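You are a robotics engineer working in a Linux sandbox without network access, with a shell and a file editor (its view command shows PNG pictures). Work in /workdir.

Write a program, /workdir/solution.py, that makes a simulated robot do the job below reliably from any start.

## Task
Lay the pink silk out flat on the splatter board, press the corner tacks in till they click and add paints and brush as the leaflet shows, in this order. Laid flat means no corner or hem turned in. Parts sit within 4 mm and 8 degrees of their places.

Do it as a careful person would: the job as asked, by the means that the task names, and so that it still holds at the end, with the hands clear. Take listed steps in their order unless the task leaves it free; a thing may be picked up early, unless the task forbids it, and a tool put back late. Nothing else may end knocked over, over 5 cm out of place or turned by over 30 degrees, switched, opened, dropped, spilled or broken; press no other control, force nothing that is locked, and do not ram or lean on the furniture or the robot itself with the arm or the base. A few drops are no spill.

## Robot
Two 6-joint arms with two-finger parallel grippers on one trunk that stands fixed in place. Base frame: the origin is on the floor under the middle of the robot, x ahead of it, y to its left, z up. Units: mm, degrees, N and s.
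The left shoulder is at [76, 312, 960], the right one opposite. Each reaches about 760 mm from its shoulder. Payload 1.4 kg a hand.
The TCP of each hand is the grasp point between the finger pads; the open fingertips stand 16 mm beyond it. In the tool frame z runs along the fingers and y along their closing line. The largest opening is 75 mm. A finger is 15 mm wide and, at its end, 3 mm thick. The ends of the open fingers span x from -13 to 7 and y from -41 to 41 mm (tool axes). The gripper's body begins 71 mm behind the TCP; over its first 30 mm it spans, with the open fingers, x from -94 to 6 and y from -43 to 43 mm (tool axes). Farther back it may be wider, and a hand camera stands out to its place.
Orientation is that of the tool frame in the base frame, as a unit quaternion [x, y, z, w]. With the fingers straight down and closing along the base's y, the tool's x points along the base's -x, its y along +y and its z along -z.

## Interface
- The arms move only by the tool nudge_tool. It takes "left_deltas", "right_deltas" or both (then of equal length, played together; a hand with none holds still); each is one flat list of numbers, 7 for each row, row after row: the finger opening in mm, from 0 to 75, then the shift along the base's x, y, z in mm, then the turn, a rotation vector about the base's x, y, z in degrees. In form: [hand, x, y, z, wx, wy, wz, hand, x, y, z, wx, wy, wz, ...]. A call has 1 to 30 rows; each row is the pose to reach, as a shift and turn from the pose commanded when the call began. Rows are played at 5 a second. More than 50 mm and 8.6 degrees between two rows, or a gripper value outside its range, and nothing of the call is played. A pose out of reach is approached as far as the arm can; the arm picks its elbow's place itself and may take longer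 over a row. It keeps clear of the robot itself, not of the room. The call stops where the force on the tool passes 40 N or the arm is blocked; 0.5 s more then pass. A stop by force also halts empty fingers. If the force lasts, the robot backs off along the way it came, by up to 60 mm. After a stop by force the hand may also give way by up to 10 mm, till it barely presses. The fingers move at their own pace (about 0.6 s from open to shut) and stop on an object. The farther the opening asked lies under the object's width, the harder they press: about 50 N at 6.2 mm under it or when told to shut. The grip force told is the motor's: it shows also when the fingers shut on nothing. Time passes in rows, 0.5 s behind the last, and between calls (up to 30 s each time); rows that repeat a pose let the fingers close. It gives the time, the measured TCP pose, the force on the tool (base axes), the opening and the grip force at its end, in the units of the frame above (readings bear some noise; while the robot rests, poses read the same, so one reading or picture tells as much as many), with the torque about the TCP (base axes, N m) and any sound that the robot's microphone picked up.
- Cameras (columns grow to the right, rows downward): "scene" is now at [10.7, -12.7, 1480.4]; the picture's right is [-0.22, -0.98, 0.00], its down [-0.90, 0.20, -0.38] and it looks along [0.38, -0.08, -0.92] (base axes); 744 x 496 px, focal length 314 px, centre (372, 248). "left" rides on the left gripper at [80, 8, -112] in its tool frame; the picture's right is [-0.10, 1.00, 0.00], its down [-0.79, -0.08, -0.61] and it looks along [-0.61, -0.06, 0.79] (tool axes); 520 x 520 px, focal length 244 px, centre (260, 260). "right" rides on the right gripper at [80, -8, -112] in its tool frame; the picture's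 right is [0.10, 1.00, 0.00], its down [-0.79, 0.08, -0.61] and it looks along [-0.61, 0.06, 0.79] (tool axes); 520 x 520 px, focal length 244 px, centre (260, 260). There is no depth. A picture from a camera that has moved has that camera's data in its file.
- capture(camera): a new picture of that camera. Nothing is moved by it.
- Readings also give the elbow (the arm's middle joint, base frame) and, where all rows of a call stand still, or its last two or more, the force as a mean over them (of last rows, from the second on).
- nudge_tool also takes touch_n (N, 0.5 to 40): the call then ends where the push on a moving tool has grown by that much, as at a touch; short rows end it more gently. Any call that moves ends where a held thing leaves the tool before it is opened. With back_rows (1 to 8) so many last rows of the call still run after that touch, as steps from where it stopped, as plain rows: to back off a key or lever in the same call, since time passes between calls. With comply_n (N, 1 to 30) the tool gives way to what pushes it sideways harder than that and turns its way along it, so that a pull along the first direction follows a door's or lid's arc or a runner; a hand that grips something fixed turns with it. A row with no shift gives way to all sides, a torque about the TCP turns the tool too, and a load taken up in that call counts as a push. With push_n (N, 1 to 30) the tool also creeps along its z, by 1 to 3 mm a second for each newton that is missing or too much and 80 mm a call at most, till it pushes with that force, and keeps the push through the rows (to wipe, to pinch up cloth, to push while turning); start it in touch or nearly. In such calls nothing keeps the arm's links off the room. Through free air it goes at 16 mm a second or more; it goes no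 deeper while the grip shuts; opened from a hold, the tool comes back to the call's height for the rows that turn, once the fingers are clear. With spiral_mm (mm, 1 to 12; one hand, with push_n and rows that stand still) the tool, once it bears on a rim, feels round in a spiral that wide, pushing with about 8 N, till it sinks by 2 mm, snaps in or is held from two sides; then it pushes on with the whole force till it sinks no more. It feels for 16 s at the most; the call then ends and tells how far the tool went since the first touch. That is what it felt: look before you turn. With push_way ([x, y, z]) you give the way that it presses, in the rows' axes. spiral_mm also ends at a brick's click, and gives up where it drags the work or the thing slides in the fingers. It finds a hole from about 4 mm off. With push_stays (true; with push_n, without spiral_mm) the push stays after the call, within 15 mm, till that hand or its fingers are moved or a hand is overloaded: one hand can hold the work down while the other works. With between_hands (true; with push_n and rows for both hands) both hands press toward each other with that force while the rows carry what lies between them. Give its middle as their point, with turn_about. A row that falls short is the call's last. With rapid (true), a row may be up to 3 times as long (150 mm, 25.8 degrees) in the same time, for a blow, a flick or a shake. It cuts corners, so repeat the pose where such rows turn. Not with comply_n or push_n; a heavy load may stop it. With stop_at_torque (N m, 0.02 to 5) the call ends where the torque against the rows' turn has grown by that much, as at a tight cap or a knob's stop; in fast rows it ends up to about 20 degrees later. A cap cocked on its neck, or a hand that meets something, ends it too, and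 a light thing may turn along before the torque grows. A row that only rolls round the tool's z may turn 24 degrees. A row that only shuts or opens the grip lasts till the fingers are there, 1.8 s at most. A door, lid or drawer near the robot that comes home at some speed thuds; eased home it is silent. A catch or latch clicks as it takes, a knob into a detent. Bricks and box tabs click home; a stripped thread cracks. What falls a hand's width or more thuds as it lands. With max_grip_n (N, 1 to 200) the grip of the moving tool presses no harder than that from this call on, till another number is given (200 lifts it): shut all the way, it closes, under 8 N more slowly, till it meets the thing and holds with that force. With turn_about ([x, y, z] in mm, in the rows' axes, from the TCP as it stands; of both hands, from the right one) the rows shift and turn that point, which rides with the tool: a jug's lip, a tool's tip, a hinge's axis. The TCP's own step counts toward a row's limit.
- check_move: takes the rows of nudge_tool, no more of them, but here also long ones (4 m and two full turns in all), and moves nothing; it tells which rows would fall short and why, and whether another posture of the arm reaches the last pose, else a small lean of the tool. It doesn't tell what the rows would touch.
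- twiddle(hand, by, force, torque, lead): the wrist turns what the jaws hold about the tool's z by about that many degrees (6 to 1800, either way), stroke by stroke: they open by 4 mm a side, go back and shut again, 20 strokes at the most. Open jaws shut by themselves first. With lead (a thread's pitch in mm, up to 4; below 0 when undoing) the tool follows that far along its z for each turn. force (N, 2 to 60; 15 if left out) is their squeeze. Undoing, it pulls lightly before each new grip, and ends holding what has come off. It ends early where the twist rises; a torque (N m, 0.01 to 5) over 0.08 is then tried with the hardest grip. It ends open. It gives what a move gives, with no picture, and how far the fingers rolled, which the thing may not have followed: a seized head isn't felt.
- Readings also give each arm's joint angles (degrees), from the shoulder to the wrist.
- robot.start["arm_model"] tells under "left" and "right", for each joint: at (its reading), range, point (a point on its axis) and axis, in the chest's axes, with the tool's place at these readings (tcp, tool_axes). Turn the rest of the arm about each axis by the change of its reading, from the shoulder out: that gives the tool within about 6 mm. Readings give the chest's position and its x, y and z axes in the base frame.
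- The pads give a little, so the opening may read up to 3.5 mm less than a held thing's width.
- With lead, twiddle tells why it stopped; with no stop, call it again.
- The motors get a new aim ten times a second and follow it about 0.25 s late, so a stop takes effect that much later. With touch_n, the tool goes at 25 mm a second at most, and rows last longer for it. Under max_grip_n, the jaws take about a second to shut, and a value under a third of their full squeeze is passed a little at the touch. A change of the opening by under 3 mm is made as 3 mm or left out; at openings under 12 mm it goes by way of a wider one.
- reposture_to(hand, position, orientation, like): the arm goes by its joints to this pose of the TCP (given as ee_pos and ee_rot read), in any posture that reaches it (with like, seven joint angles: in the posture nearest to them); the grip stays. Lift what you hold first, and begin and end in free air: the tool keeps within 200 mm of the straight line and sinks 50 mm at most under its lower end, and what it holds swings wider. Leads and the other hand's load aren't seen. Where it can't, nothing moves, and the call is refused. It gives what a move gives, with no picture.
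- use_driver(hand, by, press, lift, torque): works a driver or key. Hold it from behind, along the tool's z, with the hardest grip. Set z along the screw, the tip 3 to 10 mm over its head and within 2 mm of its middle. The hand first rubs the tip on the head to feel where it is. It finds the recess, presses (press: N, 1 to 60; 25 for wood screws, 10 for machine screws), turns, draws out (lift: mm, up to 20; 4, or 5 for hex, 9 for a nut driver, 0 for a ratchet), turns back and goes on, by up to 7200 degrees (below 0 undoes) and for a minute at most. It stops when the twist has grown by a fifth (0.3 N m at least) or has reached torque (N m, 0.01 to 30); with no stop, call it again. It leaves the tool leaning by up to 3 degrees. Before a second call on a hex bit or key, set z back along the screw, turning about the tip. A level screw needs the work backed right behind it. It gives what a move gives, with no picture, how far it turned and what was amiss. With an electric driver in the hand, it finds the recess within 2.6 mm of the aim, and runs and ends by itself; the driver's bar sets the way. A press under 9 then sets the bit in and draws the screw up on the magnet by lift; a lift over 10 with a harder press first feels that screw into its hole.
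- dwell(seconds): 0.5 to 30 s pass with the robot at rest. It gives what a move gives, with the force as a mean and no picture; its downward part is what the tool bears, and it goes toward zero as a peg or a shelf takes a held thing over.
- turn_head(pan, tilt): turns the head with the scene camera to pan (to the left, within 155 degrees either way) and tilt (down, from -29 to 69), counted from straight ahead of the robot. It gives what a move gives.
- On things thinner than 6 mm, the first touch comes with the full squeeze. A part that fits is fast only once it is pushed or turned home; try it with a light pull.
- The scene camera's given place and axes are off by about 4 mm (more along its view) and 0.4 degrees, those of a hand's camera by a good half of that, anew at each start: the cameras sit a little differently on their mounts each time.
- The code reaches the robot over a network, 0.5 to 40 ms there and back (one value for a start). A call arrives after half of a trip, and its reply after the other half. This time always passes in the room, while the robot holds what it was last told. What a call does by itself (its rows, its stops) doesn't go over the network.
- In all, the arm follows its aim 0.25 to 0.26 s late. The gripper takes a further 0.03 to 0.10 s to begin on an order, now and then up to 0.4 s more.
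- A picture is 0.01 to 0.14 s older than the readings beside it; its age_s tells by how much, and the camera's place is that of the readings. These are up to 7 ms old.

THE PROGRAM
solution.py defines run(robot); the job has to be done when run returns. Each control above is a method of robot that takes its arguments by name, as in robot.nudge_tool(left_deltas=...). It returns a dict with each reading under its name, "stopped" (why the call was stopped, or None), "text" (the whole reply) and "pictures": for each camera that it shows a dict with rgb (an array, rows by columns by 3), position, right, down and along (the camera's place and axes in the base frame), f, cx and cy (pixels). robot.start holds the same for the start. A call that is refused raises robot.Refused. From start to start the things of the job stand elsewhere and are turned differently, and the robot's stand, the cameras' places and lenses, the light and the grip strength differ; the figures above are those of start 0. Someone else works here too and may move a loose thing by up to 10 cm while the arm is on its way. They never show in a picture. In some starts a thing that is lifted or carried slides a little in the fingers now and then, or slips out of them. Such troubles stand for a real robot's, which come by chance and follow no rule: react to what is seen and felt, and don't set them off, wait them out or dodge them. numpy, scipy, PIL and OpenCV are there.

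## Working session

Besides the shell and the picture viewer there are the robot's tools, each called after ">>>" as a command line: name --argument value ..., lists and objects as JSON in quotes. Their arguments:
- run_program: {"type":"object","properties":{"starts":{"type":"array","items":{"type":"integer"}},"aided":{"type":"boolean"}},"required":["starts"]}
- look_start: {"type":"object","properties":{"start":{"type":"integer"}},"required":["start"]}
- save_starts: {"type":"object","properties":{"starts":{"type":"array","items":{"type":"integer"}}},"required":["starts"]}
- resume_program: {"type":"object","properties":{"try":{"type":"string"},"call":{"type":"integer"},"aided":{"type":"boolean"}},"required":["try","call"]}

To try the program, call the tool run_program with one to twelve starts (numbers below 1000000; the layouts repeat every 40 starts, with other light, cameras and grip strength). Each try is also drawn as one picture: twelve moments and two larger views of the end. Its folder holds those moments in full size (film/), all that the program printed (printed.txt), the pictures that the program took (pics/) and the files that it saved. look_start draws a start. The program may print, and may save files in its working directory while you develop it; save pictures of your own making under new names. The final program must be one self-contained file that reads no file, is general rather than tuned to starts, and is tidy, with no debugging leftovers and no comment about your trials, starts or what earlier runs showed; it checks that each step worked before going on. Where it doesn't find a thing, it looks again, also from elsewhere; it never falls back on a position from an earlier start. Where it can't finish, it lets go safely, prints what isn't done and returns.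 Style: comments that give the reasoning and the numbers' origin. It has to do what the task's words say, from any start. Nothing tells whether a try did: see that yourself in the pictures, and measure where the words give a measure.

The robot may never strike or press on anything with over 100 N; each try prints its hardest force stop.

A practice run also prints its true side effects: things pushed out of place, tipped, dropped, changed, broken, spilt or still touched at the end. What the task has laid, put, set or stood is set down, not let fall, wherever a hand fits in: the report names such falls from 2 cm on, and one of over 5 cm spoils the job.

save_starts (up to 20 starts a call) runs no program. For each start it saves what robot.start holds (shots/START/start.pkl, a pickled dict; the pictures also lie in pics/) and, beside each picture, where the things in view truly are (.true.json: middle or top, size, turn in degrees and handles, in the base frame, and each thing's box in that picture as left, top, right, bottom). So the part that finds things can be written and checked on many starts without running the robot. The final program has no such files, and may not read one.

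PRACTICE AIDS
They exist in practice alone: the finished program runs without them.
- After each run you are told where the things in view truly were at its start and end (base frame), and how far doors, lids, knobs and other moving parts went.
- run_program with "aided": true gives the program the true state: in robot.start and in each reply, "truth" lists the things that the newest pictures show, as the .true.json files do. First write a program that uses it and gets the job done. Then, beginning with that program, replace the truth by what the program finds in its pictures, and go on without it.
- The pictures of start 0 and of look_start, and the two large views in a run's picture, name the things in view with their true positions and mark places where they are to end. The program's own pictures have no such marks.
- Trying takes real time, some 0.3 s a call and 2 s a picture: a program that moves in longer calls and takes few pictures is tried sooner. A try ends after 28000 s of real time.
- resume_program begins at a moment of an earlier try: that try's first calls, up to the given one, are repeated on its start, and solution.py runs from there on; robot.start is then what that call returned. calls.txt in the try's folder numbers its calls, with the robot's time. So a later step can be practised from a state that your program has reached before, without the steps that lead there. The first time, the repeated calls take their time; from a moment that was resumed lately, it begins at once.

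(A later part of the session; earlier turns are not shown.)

```bash
cd /workdir; cat dev/src/10_geometry.py dev/src/20_board.py
```

```text
"""Set up the splatter board: silk, tacks, paints and brush, in that order.

All places are in the board's frame: origin in the middle of the drawn square,
x away from the robot, y toward the wooden strip, z up. Units: mm, degrees, N.
"""
from contextlib import suppress

import cv2
import numpy as np
from scipy.spatial.transform import Rotation

UP = np.array([0.0, 0.0, 1.0])
HANDS = ("left", "right")


class Trouble(Exception):
    """A step did not work out; whoever catches it tries again or gives up."""


# ---------------------------------------------------------------- geometry

def vec(*values):
    return np.array(values, float)


def norm(v):
    return np.linalg.norm(v, axis=-1)


def unit(v):
    return v / (norm(v)[..., None] + 1e-12)


def sin(degrees):
    return np.sin(np.radians(degrees))


def cos(degrees):
    return np.cos(np.radians(degrees))


def atan2(y, x):
    return np.degrees(np.arctan2(y, x))


def bearing(v):
    return atan2(v[..., 1], v[..., 0])


def angle_between(a, b):
    return np.degrees(np.arccos(np.clip((unit(a) * unit(b)).sum(-1), -1, 1)))


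def heading(degrees):
    """Level unit vectors with these bearings."""
    return np.stack([cos(degrees), sin(degrees), 0.0 * np.asarray(degrees)], -1)


def rot(axis, degrees):
    """Rotation matrices about "x", "y" or "z", for any array of angles."""
    k = "xyz".index(axis)
    i, j = (k + 1) % 3, (k + 2) % 3
    R = np.zeros(np.shape(degrees) + (3, 3))
    R[..., k, k] = 1
    R[..., i, i] = R[..., j, j] = cos(degrees)
    R[..., j, i] = sin(degrees)
    R[..., i, j] = -R[..., j, i]
    return R


def turn(rotvec):
    return Rotation.from_rotvec(rotvec, degrees=True).as_matrix()


def rotvec(R):
    return Rotation.from_matrix(R).as_rotvec(degrees=True)


def inverse(R):
    return np.swapaxes(R, -1, -2)


def apply(R, v):
    return (R @ np.asarray(v, float)[..., None])[..., 0]


def frame_about(axis):
    """Some rotation matrix whose z is this axis."""
    x = unit(np.cross(np.eye(3)[np.argmin(abs(axis))], axis))
    return np.column_stack([x, np.cross(axis, x), axis])


def grid(*ranges):
    """All combinations of the values, one in each row."""
    return np.stack(np.meshgrid(*ranges, indexing="ij"), -1).reshape(-1, len(ranges)).astype(float)


def tool(yaw=0.0, lean=0.0, roll=0.0):
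    """Fingers down, leaning toward the bearing `yaw` and rolled about themselves."""
    return rot("z", yaw) @ rot("y", -np.asarray(lean)) @ rot("z", roll) @ FINGERS_DOWN


def ramp(x, low, high):
    """0 at `low`, 1 at `high`, whichever is the greater."""
    return np.clip((x - low) / (high - low), 0, 1)


def wrap(degrees):
    return (degrees + 180) % 360 - 180


class Solid:
    """A box with these half sizes or, if `turned`, a cylinder about its z."""

    def __init__(self, centre, half, axes=np.eye(3), turned=False):
        self.centre, self.half, self.axes, self.turned = vec(*centre), vec(*half), axes, turned

    def distance(self, points):
        local = abs((points - self.centre) @ self.axes)
        if self.turned:
            local[..., 0], local[..., 1] = norm(local[..., :2]), 0
        out = local - self.half
        return norm(np.maximum(out, 0)) + np.minimum(out.max(-1), 0)

    def corners(self):
        local = grid((-1, 1), (-1, 1), (-1, 1))
        if self.turned:
            local = np.vstack([heading(np.arange(0, 360, 30)) + end * UP for end in (-1, 1)])
        return self.centre + (local * self.half) @ self.axes.T


# -------------------------------------------------------------- kinematics
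# Link sizes are those of robot.start["arm_model"]. Both arms are alike when
# the joints are counted as: swing, shoulder, elbow, wrist pitch, wrist yaw, roll.

FINGERS_DOWN = np.diag([-1.0, 1.0, -1.0])
ARM_BASE = {"left": vec(60, 300, 960), "right": vec(60, -300, 960)}
SHOULDER_OUT, UPPER_ARM, FOREARM, WRIST_LINK = 20.0, 264.0, 252.24, 74.0
FOREARM_KINK = 13.76
WRIST_TO_TCP = vec(44, 0, 166.3)
# The elbow's low end is not its stop: nearly stretched, the arm cannot be steered.
JOINT_LOW = vec(-120, -60, 24, -88, -88, -118)
JOINT_HIGH = vec(120, 118, 165, 88, 88, 118)


def link_angles(q):
    """Forward lean from the upright of upper arm, forearm and wrist link."""
    return q[..., 1], q[..., 1] + q[..., 2] - FOREARM_KINK, q[..., 1] + q[..., 2] + q[..., 3]


def forward(q):
    """TCP pose, from the arm's base, for joint angles (..., 6)."""
    a, b, c = link_angles(q)
    out = SHOULDER_OUT + UPPER_ARM * sin(a) + FOREARM * sin(b) + WRIST_LINK * sin(c)
    up = UPPER_ARM * cos(a) + FOREARM * cos(b) + WRIST_LINK * cos(c)
    wrist = np.stack([out * cos(q[..., 0]), out * sin(q[..., 0]), up], -1)
    R = rot("z", q[..., 0]) @ rot("y", c - 180) @ rot("x", q[..., 4]) @ rot("z", q[..., 5]) @ FINGERS_DOWN
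    return wrist + R @ WRIST_TO_TCP, R


def backward(p, R):
    """Joint angles for TCP poses, elbow up. Out of reach, the elbow is under its limit."""
    wrist = p - R @ WRIST_TO_TCP
    swing = bearing(wrist)
    M = rot("z", -swing) @ R @ FINGERS_DOWN
    pitch = atan2(M[..., 0, 2], M[..., 2, 2]) + 180
    yaw = np.degrees(np.arcsin(np.clip(-M[..., 1, 2], -1, 1)))
    out = norm(wrist[..., :2]) - SHOULDER_OUT - WRIST_LINK * sin(pitch)
    up = wrist[..., 2] - WRIST_LINK * cos(pitch)
    spread = (out ** 2 + up ** 2 - UPPER_ARM ** 2 - FOREARM ** 2) / (2 * UPPER_ARM * FOREARM)
    bend = np.degrees(np.arccos(np.clip(spread, -1, 1)))
    shoulder = atan2(out, up) - atan2(FOREARM * sin(bend), UPPER_ARM + FOREARM * cos(bend))
    elbow = bend + FOREARM_KINK
    return np.stack([swing, shoulder, elbow, pitch - shoulder - elbow, yaw, atan2(M[..., 1, 0], M[..., 1, 1])], -1)


def levers(q):
    """The torque (N m) that each joint needs for one newton at the TCP along x, y and z."""
    p = forward(q + np.vstack([np.zeros(6), np.eye(6) * 0.01]))[0]
    return (p[1:] - p[0]) / np.radians(0.01) / 1000


def joint_room(q):
    """Degrees left to the nearest joint limit."""
    return np.minimum(q - JOINT_LOW, JOINT_HIGH - q).min(-1)


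def gravity_load(q):
    """Rough share of the arm's weight that bends each joint: its lever, scaled to about 1."""
    a, b, c = link_angles(q)
    hand = (WRIST_LINK + 60 * cos(q[..., 4])) * sin(c)
    fore = FOREARM * sin(b) + hand / 2
    return np.stack([0 * a, (1.3 * UPPER_ARM * sin(a) + fore) / 500, fore / 250, hand / 100, sin(q[..., 4]), 0 * a], -1)


# --------------------------------------------------------------- the board
# Its measures come from close pictures of it; they are good to about 0.3 mm.

TABLE = -20.0
BOARD_HALF, STRIP_END, OUTLINE = 154.8, 240.0, 125.0
HOLES = {(i, j): vec(131.0 * i, 95.0 * j, 0) for i in (-1, 1) for j in (-1, 1)}
HOLE_MARK, RING = 5.3, 25.8
# The leaflet puts each pot into the ring of its colour.
WELLS = {colour: vec(-119.0 + 58.0 * k, 198.0, 0) for k, colour in enumerate(("yellow", "black", "blue", "red"))}
HOLDER, HOLDER_HALF = vec(119.0, 198.0, 30.0), 15.0
PAINT = {"table": (150, 175, 160), "board": (188, 200, 212), "wood": (214, 183, 134), "yellow": (235, 205, 50),
         "black": (60, 60, 62), "blue": (70, 110, 215), "red": (215, 60, 60)}
# Tests for each material, on red and blue less green (as shares of the brightness), the brightness (160 on the
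# table) and how near the pixel is to burning out. Each ramp lies midway between the material and its like.
LOOKS = {
    "teal": lambda r, b, light, burnt: (ramp(r, -0.24, -0.5), ramp(b, 0.25, 0.1)),
    "yellow": lambda r, b, light, burnt: (ramp(b + r, -0.25, -0.55), ramp(r, -0.15, -0.03)),
    "black": lambda r, b, light, burnt: (ramp(light + 50 * ramp(r + b, -0.13, -0.22), 110, 75),
                                         ramp(abs(r - b), 0.25, 0.14)),
    "blue": lambda r, b, light, burnt: (ramp(b, 0.15, 0.45),),
    "red": lambda r, b, light, burnt: (ramp(r + b, 0.3, 0.8), ramp(r, 0.1, 0.3)),
    "white": lambda r, b, light, burnt: (ramp(light, 100, 140), ramp(r, -0.1, -0.05), ramp(r - b, 0.25, 0.15)),
    "wood": lambda r, b, light, burnt: (ramp(r, 0.03, 0.15), ramp(b, -0.14, -0.24), ramp(b + r, -0.5, -0.3)),
    "table": lambda r, b, light, burnt: (ramp(r + b, -0.1, -0.17), ramp(r + b, -0.48, -0.38)),
    # Where the red burns out, pink fades toward white, and only the board's blue tinge tells the two apart.
    "silk": lambda r, b, light, burnt: (ramp(r - b / 2 + 0.08 * burnt, 0, 0.09), ramp(b, -0.16, -0.09),
                                        ramp(r, 0.7, 0.5), ramp(light, 60, 90)),
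}


def sample(image, uv):
    """Bilinear samples at pixel places (..., n, 2); zero outside the picture."""
    flat = uv.reshape(-1, uv.shape[-2], 2).astype(np.float32)
    values = cv2.remap(image, flat[..., 0], flat[..., 1], cv2.INTER_LINEAR)
    return values.reshape(uv.shape[:-1] + image.shape[2:])


def blur(image, sigma):
    return cv2.GaussianBlur(image.astype(np.float32), (0, 0), sigma)


def grow(mask, pixels):
    disc = cv2.getStructuringElement(cv2.MORPH_ELLIPSE, (2 * pixels + 1,) * 2)
    return cv2.dilate(mask.astype(np.uint8), disc) > 0


def shrink(mask, pixels):
    return ~grow(~mask, pixels)


def blobs(mask, least):
    """The mask's connected pieces of at least so many pixels, largest first."""
    count, labels, stats, _ = cv2.connectedComponentsWithStats(mask.astype(np.uint8))
    order = sorted(range(1, count), key=lambda k: -stats[k, 4])
    return [labels == k for k in order if stats[k, 4] >= least]


def pixels_of(mask):
    return np.argwhere(mask)[:, ::-1].astype(float)


class View:
    """A picture with its camera's pose; `free` marks the pixels that no hand covers."""

    def __init__(self, picture, position=None, axes=None):
        self.rgb = np.asarray(picture["rgb"])
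        self.smooth = blur(self.rgb, 0.7)
        self.f = picture["f"]
        self.centre = vec(picture["cx"], picture["cy"]) - 0.5
        if position is None:
            position = vec(*picture["position"])
            axes = turn(rotvec(np.column_stack([picture[k] for k in ("right", "down", "along")])))
        self.p, self.R = position, axes
        self.free = np.ones(self.rgb.shape[:2], np.float32)
        self.gain, self.maps = np.ones(3), {}

    def project(self, points, R=None):
        local = (points - self.p) @ (self.R if R is None else R)
        return local[..., :2] / np.maximum(local[..., 2:], 1.0) * self.f + self.centre

    def rays(self, uv):
        flat = (uv - self.centre) / self.f
        return unit(np.concatenate([flat, np.ones_like(flat[..., :1])], -1) @ self.R.T)

    def on_level(self, uv, z):
        """Where the pixels' rays meet the level z; rays that rise end far away."""
        d = self.rays(uv)
        return self.p + d * (z - self.p[2]) / np.minimum(d[..., 2:], -1e-3)

    def sees(self, points):
        return sample(self.free, self.project(np.atleast_2d(points))) > 0.99

    def shift(self, change):
        self.p, self.R = self.p + change[:3], turn(change[3:]) @ self.R

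    def outline_of(self, points):
        """Mask of the convex body that these points span."""
        mask = np.zeros(self.free.shape, np.uint8)
        ahead = points[(points - self.p) @ self.R[:, 2] > 5]
        if len(ahead) > 2:
            uv = np.clip(self.project(ahead), -2e4, 2e4)
            cv2.fillConvexPoly(mask, cv2.convexHull(np.round(uv).astype(np.int32)), 1)
        return mask > 0

    def hide(self, points, margin):
        self.free[grow(self.outline_of(points), margin)] = 0

    def balance(self, usual):
        """Find exposure and colour cast from the table and the board's rim, if enough of them shows."""
        points = grid(np.arange(-195, 170, 12), np.arange(-200, 480, 12), [0])
        points = points[abs(points).max(1) > OUTLINE + 8]
        points[:, 2] = ground(points)
        points = points[self.sees(points)]
        self.gain = usual
        if len(points) > 30:
            ratio = (sample(self.smooth, self.project(points)) + 1) / board_colours(points)
            self.gain = np.median(ratio / ratio[:, 1:2], 0) * np.percentile(ratio[:, 1], 60)

    def likeness(self, material):
        """For each pixel, from 0 to 1, how much it looks like this material."""
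        if material not in self.maps:
            colour = self.smooth / np.float32(self.gain)
            light = colour.mean(2)
            # The added 10 keeps the grain of dark pixels from passing for colour.
            r, g, b = np.moveaxis(colour / (light[..., None] + 10), 2, 0)
            burnt = ramp(self.smooth[..., 0], 235, 253)
            self.maps[material] = np.minimum.reduce(LOOKS[material](r - g, b - g, light, burnt)).astype(np.float32)
        return self.maps[material]


def ground(points):
    """Height of the board or the table under these places."""
    x, y = points[..., 0], points[..., 1]
    return np.where((abs(x) < BOARD_HALF) & (y > -BOARD_HALF) & (y < STRIP_END), 0.0, TABLE)


def board_edges():
    """Rows of: point, direction across the edge, RGB weights of the step there, 1 for a thin dark line."""
    rows, grey = [], (0.58, 0.58, 0.58)
    # Board to table loses mostly blue, board to wood gains red as well, wood to table loses red.
    off_board, onto_wood, off_wood = (-0.45, 0, -0.9), (0.4, 0, -0.9), (-1, 0, 0)

    def line(a, b, across, weights, thin=0):
        for p in np.linspace(a, b, int(norm(vec(*a) - b) / 7.5))[1:-1]:
            rows.append([*p, 0, *across, 0, *weights, thin])

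    def circle(centre, radius, weights, count):
        for d in heading(np.arange(count) * 360 / count):
            rows.append([*(centre + radius * d), *d, *weights, 0])

    h, s, o = BOARD_HALF, STRIP_END, OUTLINE
    for k in (-1, 1):
        line((k * o, -o), (k * o, o), (1, 0), grey, 1)
        line((-o, k * o), (o, k * o), (0, 1), grey, 1)
        line((k * h, -h), (k * h, h), (k, 0), off_board)
        line((k * h, h), (k * h, s), (k, 0), off_wood)
    line((-h, -h), (h, -h), (0, -1), off_board)
    line((-h, h), (h, h), (0, 1), onto_wood)
    line((-h, s), (h, s), (0, 1), off_wood)
    for hole in HOLES.values():
        circle(hole, HOLE_MARK, grey, 12)
    for colour, well in WELLS.items():
        circle(well, RING, unit(vec(*PAINT["wood"]) - PAINT[colour]), 24)
    return np.array(rows, float)


def board_colours(points):
    """The colour to be expected at these places on and around the empty board."""
    x, y = points[..., 0], points[..., 1]
    colours = np.zeros(x.shape + (3,), np.float32) + np.float32(PAINT["table"])
    on_board = ground(points) == 0
    colours[on_board] = PAINT["board"]
    colours[on_board & (y > BOARD_HALF)] = PAINT["wood"]
    for colour, well in WELLS.items():
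        colours[abs(np.hypot(x - well[0], y - well[1]) - RING + 3) < 3] = PAINT[colour]
    return colours


BOARD_EDGES = board_edges()
# Red against blue, green against both, and a little brightness: hue tells the
# materials apart whatever the light is.
OPPONENT = np.float32([[1, 0, -1], [-1.5, 3, -1.5], [0.15, 0.15, 0.15]]).T


def search_board(view):
    """Rough board pose in the view's own frame, by correlating a plan view with the board's colours."""
    step, best = 4.0, (-1.0, None, None)
    xs, ys = np.arange(-172, 173, step), np.arange(-172, 260, step)
    pattern = blur(board_colours(grid(xs, ys).reshape(len(xs), len(ys), 2)), 0.8) @ OPPONENT
    across, along = np.arange(-50, 1000, step), np.arange(-800, 800, step)
    colours = view.smooth @ OPPONENT
    for z in (720, 760, 800):  # usual heights of a work table
        plan = grid(across, along, [z]).reshape(len(across), len(along), 3)
        for yaw in range(-42, 43, 6):
            R = rot("z", yaw)
            score = cv2.matchTemplate(sample(colours, view.project(plan @ R.T)), pattern, cv2.TM_CCOEFF_NORMED)
            i, j = np.unravel_index(score.argmax(), score.shape)
            if score[i, j] > best[0]:
                best = (score[i, j], R @ vec(across[i] - xs[0], along[j] - ys[0], z), R)
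    return best[1:]


def aim_at_board(view):
    """Turn a view that may be 8 degrees off until the board's colours lie where they belong."""
    points = grid(np.arange(-174, 175, 10), np.arange(-174, 262, 10), [0])
    rings = [well + (RING - 3) * heading(np.arange(0, 360, 18)) for well in WELLS.values()]
    points = np.vstack([points[abs(points).max(1) > OUTLINE]] + rings)
    wanted, colours = board_colours(points) @ OPPONENT, blur(view.rgb, 2) @ OPPONENT
    for steps in (np.arange(-8, 9, 2), np.arange(-2, 3) * 0.7):
        turns = grid(steps, steps, steps)
        uv = view.project(points, turn(turns) @ view.R)
        seen = (sample(view.free, uv) > 0.99)[..., None]
        a, b = ((c - (c * seen).sum(1, keepdims=True) / (seen.sum(1, keepdims=True) + 1e-6)) * seen
                for c in (sample(colours, uv), wanted))
        score = (a * b).sum((1, 2)) / np.sqrt((a * a).sum((1, 2)) * (b * b).sum((1, 2)) + 1)
        view.R = turn(turns[score.argmax()]) @ view.R


def find_edges(view, edges, reach):
    """Seek each edge within `reach` pixels. Gives its points, picture normals, offsets and the number in sight."""
    points, across = edges[:, :3], edges[:, 3:6]
    uv = view.project(points)
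    normal = unit((view.project(points + 0.1 * np.cross(across, UP)) - uv)[:, ::-1] * (1, -1))
    zoom = ((view.project(points + 0.1 * across) - uv) * normal).sum(1) * 10
    normal *= np.sign(zoom)[:, None]
    steps = np.arange(-reach - 2, reach + 2.01, 0.5)
    path = uv[:, None] + steps[:, None] * normal[:, None]
    level = (sample(view.smooth, path) * edges[:, None, 6:9]).sum(-1)
    before, after = level[:, :-8], level[:, 8:]
    dip = 0.3 * np.minimum(before, after) + 0.35 * (before + after) - level[:, 4:-4]
    strength = np.where(edges[:, 9:] > 0, dip, level[:, 6:-2] - level[:, 2:-6])
    steps = steps[4:-4]
    k = np.clip((strength * (1 - 0.4 * (steps / reach) ** 2)).argmax(1), 1, len(steps) - 2)
    a, b, c = (strength[np.arange(len(k)), k + d] for d in (-1, 0, 1))
    offset = steps[k] + 0.5 * np.clip(0.5 * (a - c) / np.minimum(a - 2 * b + c, -1e-6), -1, 1)
    # Seen flatter than 5 mm a pixel, neighbouring edges run together; 8 grey levels is well over the grain.
    seen = (sample(view.free, path).min(1) > 0.99) & (abs(zoom) > 0.2)
    found = seen & (b > 8)
    return points[found], normal[found], offset[found], seen.sum()


def track_board(view, covariance):
    """Fit the view's pose to the board's edges, from a guess with that covariance.

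    Gives what the edges say about the pose change d, as (A, b) with A d = b at
    unit noise. If they don't fit, it gives None and the view stays as it was.
    """
    start, prior, change = (view.p, view.R), np.linalg.inv(covariance), np.zeros(6)
    unsure = np.sqrt(np.trace(covariance[3:, 3:])) > 0.6 or np.sqrt(np.trace(covariance[:3, :3])) > 4
    for reach in (10, 6, 3, 2) if unsure else (6, 3, 2):
        points, normal, offset, seen = find_edges(view, BOARD_EDGES, reach)
        if len(points) < 25:
            break
        target = view.project(points) + offset[:, None] * normal
        for _ in range(5):
            uv = view.project(points)
            miss = ((target - uv) * normal).sum(1)
            moved = [view.project(points - d[:3], turn(d[3:]) @ view.R) for d in np.eye(6) * 0.01]
            J = ((np.array(moved) - uv) * normal).sum(-1).T * 100
            # Each point counts as 1.2 px unsure, four times its scatter, as errors along an edge go together.
            weight = 1 / np.sqrt(1 + (miss * 5 / reach) ** 2) / 1.2
            A, b = J * weight[:, None], miss * weight
            step = np.linalg.solve(A.T @ A + prior, A.T @ b - prior @ change)
            change += step
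            view.shift(step)
    else:
        if (abs(miss) < 1).sum() > max(25, 0.5 * seen):
            Q, root = np.linalg.qr(A)
            return root, Q.T @ (b - A @ step)
    view.p, view.R = start
    return None
```

```bash
cd /workdir; cat dev/src/30_parts.py dev/src/35_silk_sight.py
```

```text
# ---------------------------------------------------------- the small parts
# Tacks, pots and brush are all turned shapes. A part's place is that of its
# foot (the pin's point, the pot's bottom, the handle's end) with its axis.

class Shape:
    """Convex pieces, each a list of (radius, height) circles; `label` spans heights of another colour.

    The fingers always close across the axis. Each hold gives the height at which they do, how far past the TCP
    that point sits, the width there, the angles that they may make with the axis, and how poor a hold it is.
    """

    def __init__(self, pieces, length, holds, label=(0, 0)):
        circle = heading(np.arange(0, 360, 12))
        self.pieces = [np.vstack([r * circle + z * UP for r, z in piece]) for piece in pieces]
        self.points = np.vstack(self.pieces + [0 * UP])
        self.radius, self.length, self.holds, self.label = self.points[:, 0].max(), length, holds, label


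ANY_LEAN = range(-135, 136, 5)
# A tack is held by its head, at angles that keep its disc off the fingers; by the disc only to set it up.
TACK = Shape([[(18.7, 13.3), (18.7, 14.9), (7, 18.5)], [(6.2, 17), (6.2, 35)], [(8.3, 35.3), (8.3, 39.2)]], 39,
             [(37, 6, 16.6, range(-35, 116, 5), 0), (14, 9, 37.4, ANY_LEAN[::2], 15)])
POT = Shape([[(17.5, 0.5), (18, 40)]], 40, [(29, 4, 36, ANY_LEAN, 0), (31, 11, 36, ANY_LEAN, 0.7)], label=(5, 27))
# The brush is held between the notches of its rest, at angles that keep its ends off the palm.
BRUSH = Shape([[(5, 0), (6, 2), (6, 112), (4.7, 136)]], 162,
              [(height, 12, 12, [lean for lean in ANY_LEAN if abs(lean) > 40], 0) for height in (60, 75, 90)],
              label=(108, 140))


class Part:
    def __init__(self, shape, colour, foot, axis=UP):
        self.shape, self.colour, self.foot, self.axis = shape, colour, foot, axis
        self.quality = 0.0

    @property
    def name(self):
        return {TACK: "tack", POT: self.colour + " pot", BRUSH: "brush"}[self.shape]

    @property
    def centre(self):
        return self.foot + self.axis * self.shape.length / 2

    @property
    def girth(self):
        """For a part in the tool frame: its width between the fingers."""
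        return min(self.shape.holds, key=lambda hold: norm(self.foot + hold[0] * self.axis - hold[1] * UP))[2]

    def at(self, foot, axis=UP):
        return Part(self.shape, self.colour, foot, axis)

    def moved(self, p, R):
        """From a frame with this pose into the outer one."""
        return self.at(p + R @ self.foot, R @ self.axis)

    def seen_from(self, p, R):
        return self.at((self.foot - p) @ R, self.axis @ R)

    def resting(self, centre, axis, level):
        """With its middle over this place and its lowest point on this level."""
        foot = centre - axis * self.shape.length / 2
        return self.at(vec(*foot[:2], level - (self.shape.points @ frame_about(axis)[2]).min()), axis)

    def solid(self):
        return Solid(self.centre, (self.shape.radius, self.shape.radius, self.shape.length / 2),
                     frame_about(self.axis), turned=True)

    def contour(self, view):
        """Points along the silhouette about 2 pixels apart, and their outward normals in the picture."""
        pieces = [self.foot + piece @ frame_about(self.axis).T for piece in self.shape.pieces]
        hulls, points, normals, owners = [], [], [], []
        for k, piece in enumerate(pieces):
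            uv = np.clip(view.project(piece), -2e3, 2e3)
            order = cv2.convexHull(uv.astype(np.float32), returnPoints=False)[:, 0]
            after = np.roll(order, -1)
            edge = uv[after] - uv[order]
            normal = unit(edge[:, ::-1] * (1, -1))
            hulls.append((normal, (normal * uv[order]).sum(1)))
            run = np.r_[0, np.cumsum(norm(edge))]
            count = int(np.clip(run[-1] / 2, 12, 150))
            share, i = np.modf(np.interp((np.arange(count) + 0.5) * run[-1] / count, run, np.arange(len(run))))
            i = np.minimum(i.astype(int), len(order) - 1)
            points.append(piece[order[i]] + share[:, None] * (piece[after[i]] - piece[order[i]]))
            normals.append(normal[i])
            owners += [k] * count
        points, normals = np.vstack(points), np.vstack(normals)
        uv, height = view.project(points), (points - self.foot) @ self.axis
        keep = (height <= self.shape.label[0]) | (height >= self.shape.label[1])
        for k, (normal, offset) in enumerate(hulls):
            keep &= (np.array(owners) == k) | ((uv @ normal.T - offset).max(1) > 0.5)
        return points[keep], normals[keep]

    def edges(self, view, reach):
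        """Seek the silhouette within `reach` pixels: points, normals, offsets and how plain the edge is, 0 to 1."""
        points, normal = self.contour(view)
        steps = np.arange(-reach - 2, reach + 2.01, 0.5)
        path = view.project(points)[:, None] + steps[:, None] * normal[:, None]
        if not len(path):
            return points, normal, steps[:0], steps[:0]
        own, colour, free = (sample(image, path) for image in (view.likeness(self.colour), view.smooth, view.free))
        # The colour test picks the edge; the steepest change of colour places it, as that needs no threshold.
        plain = np.maximum(own[:, :-8] - own[:, 8:], 0) * (np.minimum(free[:, :-8], free[:, 8:]) > 0.99)
        slope = norm(colour[:, 5:-3] - colour[:, 3:-5])
        steps, rows = steps[4:-4], np.arange(len(path))
        k = np.clip((np.minimum(plain, 0.5) * slope * (1 - 0.4 * (steps / reach) ** 2)).argmax(1), 1, len(steps) - 2)
        a, b, c = (slope[rows, k + d] for d in (-1, 0, 1))
        offset = steps[k] + 0.5 * np.clip(0.5 * (a - c) / np.minimum(a - 2 * b + c, -1e-6), -1, 1)
        seen = free[:, len(steps) // 2:][:, :9].min(1) > 0.99
        return points[seen], normal[seen], offset[seen], plain[rows, k][seen]

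    def fit(self, views, sure, tilt, reaches=(8, 5, 3, 2)):
        """The part fitted to its silhouettes. `sure` (mm) and `tilt` (degrees) tell how far off this guess may be.

        Blur swells or shrinks a silhouette by up to a pixel, so each view has that as a further unknown.
        The result's quality is the share of the silhouette that shows where it should.
        """
        part, change = self.at(self.foot, self.axis), np.zeros(6 + len(views))
        prior = np.diag(np.r_[np.broadcast_to(sure, 3), np.broadcast_to(tilt, 3), [0.5] * len(views)] ** -2.0)
        for reach in reaches:
            J, miss, plain = [], [], []
            for view, swell in zip(views, np.eye(len(views))):
                points, normal, offset, strength = part.edges(view, reach)
                nudged = view.project(points + 0.01 * np.eye(3)[:, None])
                slope = ((nudged - view.project(points)) * normal).sum(-1).T * 100
                J.append(np.hstack([slope, np.radians(np.cross(points - part.centre, slope)),
                                    np.tile(swell, (len(points), 1))]))
                miss, plain = np.r_[miss, offset], np.r_[plain, strength]
            if len(miss) < 12:
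                break
            J, step = np.vstack(J), 0 * change
            for _ in range(5):
                weight = ramp(plain, 0.15, 0.5) / (1 + ((miss - J @ step) * 4 / reach) ** 2)
                step = np.linalg.solve(J.T * weight @ J + prior, J.T @ (weight * miss) - prior @ change)
            change[:6] += step[:6]
            axis = turn(step[3:6]) @ part.axis
            part = self.at(part.centre + step[:3] - axis * self.shape.length / 2, axis)
            part.quality = np.mean((plain > 0.3) & (abs(miss - J @ step) < 1))
        return part

    def fit_at_rest(self, views, sure, reaches=(8, 5, 3, 2)):
        """The same for a part that rests on something: only a tack has much choice in its height and slant."""
        height, slant = (4, 8) if self.shape is TACK else (1.5, 0.5)
        return self.fit(views, (sure, sure, height), (slant, slant, 3 if self.shape is BRUSH else 20), reaches)

    def fit_anyhow(self, views):
        """The best fit from all the ways in which a tack or a pot can lie about here."""
        # A tack stands on its pin, leans on pin and disc, or lies on disc and head; a pot stands or lies.
        axes = [UP] + [sin(tilt) * heading(way) + cos(tilt) * UP
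                       for tilt in ((35, 113) if self.shape is TACK else (90,)) for way in range(0, 360, 60)]
        tries = [self.resting(self.centre, axis, ground(self.centre)).fit_at_rest(views, 15, (8, 5, 2))
                 for axis in axes]
        return max(tries, key=lambda part: part.quality + 0.1 * part.axis[2]).fit_at_rest(views, 5, (3, 2, 2))


class Chart:
    """A map of the table and the board as seen from above."""

    def __init__(self, xs, ys, step):
        self.origin, self.step = vec(xs[0], ys[0]), step
        xs, ys = np.arange(*xs, step), np.arange(*ys, step)
        self.points = grid(xs, ys, [0]).reshape(len(xs), len(ys), 3)
        self.points[..., 2] = ground(self.points)

    def place(self, pixel):
        xy = self.origin + self.step * np.asarray(pixel, float)[..., ::-1]
        return np.concatenate([xy, ground(xy)[..., None]], -1)

    def pixel(self, place):
        return ((place[..., :2] - self.origin) / self.step)[..., ::-1]

    def layers(self, views, material, height=0.0):
        """For each view: how much each place at this height looks like the material, and whether it shows."""
        pixels = [view.project(self.points + height * UP) for view in views]
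        return (np.array([sample(view.likeness(material), uv) for view, uv in zip(views, pixels)]),
                np.array([sample(view.free, uv) > 0.99 for view, uv in zip(views, pixels)]))

    def votes(self, views, material, height):
        """How well the views agree on the material. What is really at another height, they see at different places."""
        likeness, seen = self.layers(views, material, height)
        return ((likeness * seen).sum(0) / (seen.sum(0) + 0.3)).astype(np.float32)

    def depth(self, mask):
        """How many mm each place lies inside the mask."""
        return cv2.distanceTransform(np.pad(mask, 1).astype(np.uint8), cv2.DIST_L2, 5)[1:-1, 1:-1] * self.step


# Where parts are sought: the board, and the table from its near edge to beside the leaflet.
WORK_AREA = Chart((-228, 400), (-300, 620), 3.0)
# Good fits reach a quality of 0.7 to 1; those to things that only look alike stay under this.
PLAIN = 0.45


def find_brush(views):
    """Scores and poses of white bars, as long as the handle, that lie on a darker ground."""
    guesses = []
    offsets = grid(np.arange(-27, 28), np.arange(-27, 28), [0]).reshape(55, 55, 3) * WORK_AREA.step
    for height in (6, 14):  # on the table, on its rest
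        votes = WORK_AREA.votes(views, "white", height)
        for way in range(0, 180, 6):
            along, across, _ = np.moveaxis(offsets @ rot("z", way), 2, 0)
            bars = [(abs(along) < 60) & (abs(across - side) < 5) for side in (0, -15, 15)]
            middle, *flanks = (cv2.filter2D(votes, -1, np.float32(bar / bar.sum())) for bar in bars)
            _, peak, _, pixel = cv2.minMaxLoc(middle - np.maximum(*flanks))
            guesses.append((peak, WORK_AREA.place(pixel) + height * UP, heading(way)))
    found = []
    for peak, middle, way in sorted(guesses, key=lambda guess: -guess[0])[:3]:
        for axis in (way, -way):
            brush = Part(BRUSH, "white", middle - 60 * axis, axis).fit_at_rest(views, 12, (8, 8, 5, 3, 2))
            # The dark bristles tell which end is which.
            bristles = brush.foot + np.outer(np.arange(140, 151, 2), brush.axis)
            light = [np.mean(sample(view.smooth, view.project(bristles)) / view.gain)
                     for view in views if view.sees(bristles).all()]
            if peak > 0.25 and light and np.median(light) < 125:
                found.append((peak + brush.quality - np.median(light) / 100, brush))
    return found


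def find_parts(views, shape, colour):
    """All parts of this kind that show, the plainest first."""
    if shape is BRUSH:
        found = find_brush(views)
    else:
        heights = (15, 24) if shape is TACK else (22, 36)
        votes = sum(WORK_AREA.votes(views, colour, height) for height in heights) / 2
        # Less their surroundings, spots of a part's size stand out from wide patches.
        votes, found = blur(votes, 3) - blur(votes, 9), []
        for _ in range(7 if shape is TACK else 4):
            _, peak, _, pixel = cv2.minMaxLoc(votes)
            if peak < 0.2:
                break
            cv2.circle(votes, pixel, 10, 0, -1)
            part = Part(shape, colour, WORK_AREA.place(pixel)).fit_anyhow(views)
            found.append((peak + part.quality, part))
    kept = []
    for _, part in sorted(found, key=lambda entry: -entry[0]):
        if part.quality > PLAIN and all(norm(part.centre - other.centre) > 20 for other in kept):
            kept.append(part)
    return kept[:len(HOLES) if shape is TACK else 1]


# --------------------------------------------------------- seeing the silk

SILK_SIZE = 240.0
SILK_AREA = Chart((-210, 260), (-560, 300), 1.0)


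def cross(a, b):
    return a[..., 0] * b[..., 1] - a[..., 1] * b[..., 0]


class Corner:
    """A tip of the silk's outline, and the directions of its hems: the next and the last, counted anticlockwise.

    The flaw is under 1 where it is sharp and square between straight hems, as only a corner that lies flat is.
    """

    def __init__(self, place, ahead, behind, along, flaw):
        self.place, self.ahead, self.behind, self.along, self.flaw = place, ahead, behind, along, flaw


class Silk:
    """The silk's outline on the table and the board, anticlockwise in steps of 1 mm."""

    def __init__(self, views):
        likeness, seen = SILK_AREA.layers(views, "silk", 1)
        pink = (likeness * seen).sum(0) > 0.5 * seen.sum(0)
        # The closing bridges the white sheen along folds, the opening drops coloured fringes of other things.
        patches = blobs(shrink(grow(grow(shrink(pink, 1), 1), 4), 4), 3000)
        if not patches:
            raise Trouble("the silk is not to be seen")
        (contour,), _ = cv2.findContours(np.uint8(patches[0]), cv2.RETR_EXTERNAL, cv2.CHAIN_APPROX_NONE)
        self.mask = cv2.fillPoly(np.zeros(pink.shape, np.uint8), [contour], 1) > 0
        self.centre = SILK_AREA.place(pixels_of(self.mask).mean(0))
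        points = SILK_AREA.place(contour[:, 0]) * (1, 1, 0)
        points = np.mean([np.roll(points, k, 0) for k in range(-2, 3)], 0)
        run = np.r_[0, np.cumsum(norm(np.diff(points, axis=0)))]
        self.outline = np.column_stack([np.interp(np.arange(run[-1]), run, column) for column in points.T])
        self.corners = self.find_corners()

    def find_corners(self):
        """The tips of the outline, the flattest first. A pinch needs 50 mm of each hem."""
        index, legs = np.arange(len(self.outline)), []
        for way in (1, -1):
            points = self.outline[(index[:, None] + way * np.arange(8, 50)) % len(index)]
            middle = points.mean(1)
            direction = unit(points[:, 21:].mean(1) - middle)
            legs.append((middle, direction, abs(cross(points - middle[:, None], direction[:, None])).max(1)))
        (a, ahead, bent_a), (b, behind, bent_b) = legs
        tips = a + ahead * (cross(b - a, behind) / (cross(ahead, behind) + 1e-9))[:, None]
        angle = atan2(cross(ahead, behind), (ahead * behind).sum(1)) % 360
        flaw = ((angle - 90) / 15) ** 2 + (np.maximum(bent_a, bent_b) / 4) ** 2 + (norm(tips - self.outline) / 9) ** 2
        tips[:, 2], corners = ground(tips), []
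        while flaw.min() < 12:
            k = flaw.argmin()
            corners.append(Corner(tips[k], ahead[k], behind[k], k, flaw[k]))
            flaw[(k + np.arange(-40, 41)) % len(index)] = np.inf
        return corners

    def hems(self):
        """Pairs of flat corners with one hem between them, left and right as seen from outside it."""
        flat = [corner for corner in self.corners if corner.flaw < 1.5]
        # Seen from above, a wavy hem is shorter than it is.
        return [(a, b) for a in flat for b in flat
                if 150 < (b.along - a.along) % len(self.outline) < SILK_SIZE + 25 and norm(a.place - b.place) > 130
                and max(angle_between(a.ahead, b.place - a.place), angle_between(b.behind, a.place - b.place)) < 60]

    def shortfall(self, quarter):
        """How far the two hems beside this corner of the square lie inside their places."""
        points, half = self.outline[:, :2] * quarter, SILK_SIZE / 2
        hems = [points[(abs(points[:, 1 - k] - 0.65 * half) < 0.2 * half) & (points[:, k] > 0), k] for k in (0, 1)]
        return vec(*(half - np.median(hem) if len(hem) else half for hem in hems))

    @property
    def misses(self):
        """For points all round the square that it should fill, their distance from its outline."""
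        side = grid([SILK_SIZE / 2], np.linspace(-0.48, 0.48, 24) * SILK_SIZE, [0])
        square = side @ inverse(rot("z", np.arange(0, 360, 90)))
        return norm(square[:, :, None] - self.outline).min(-1)
```

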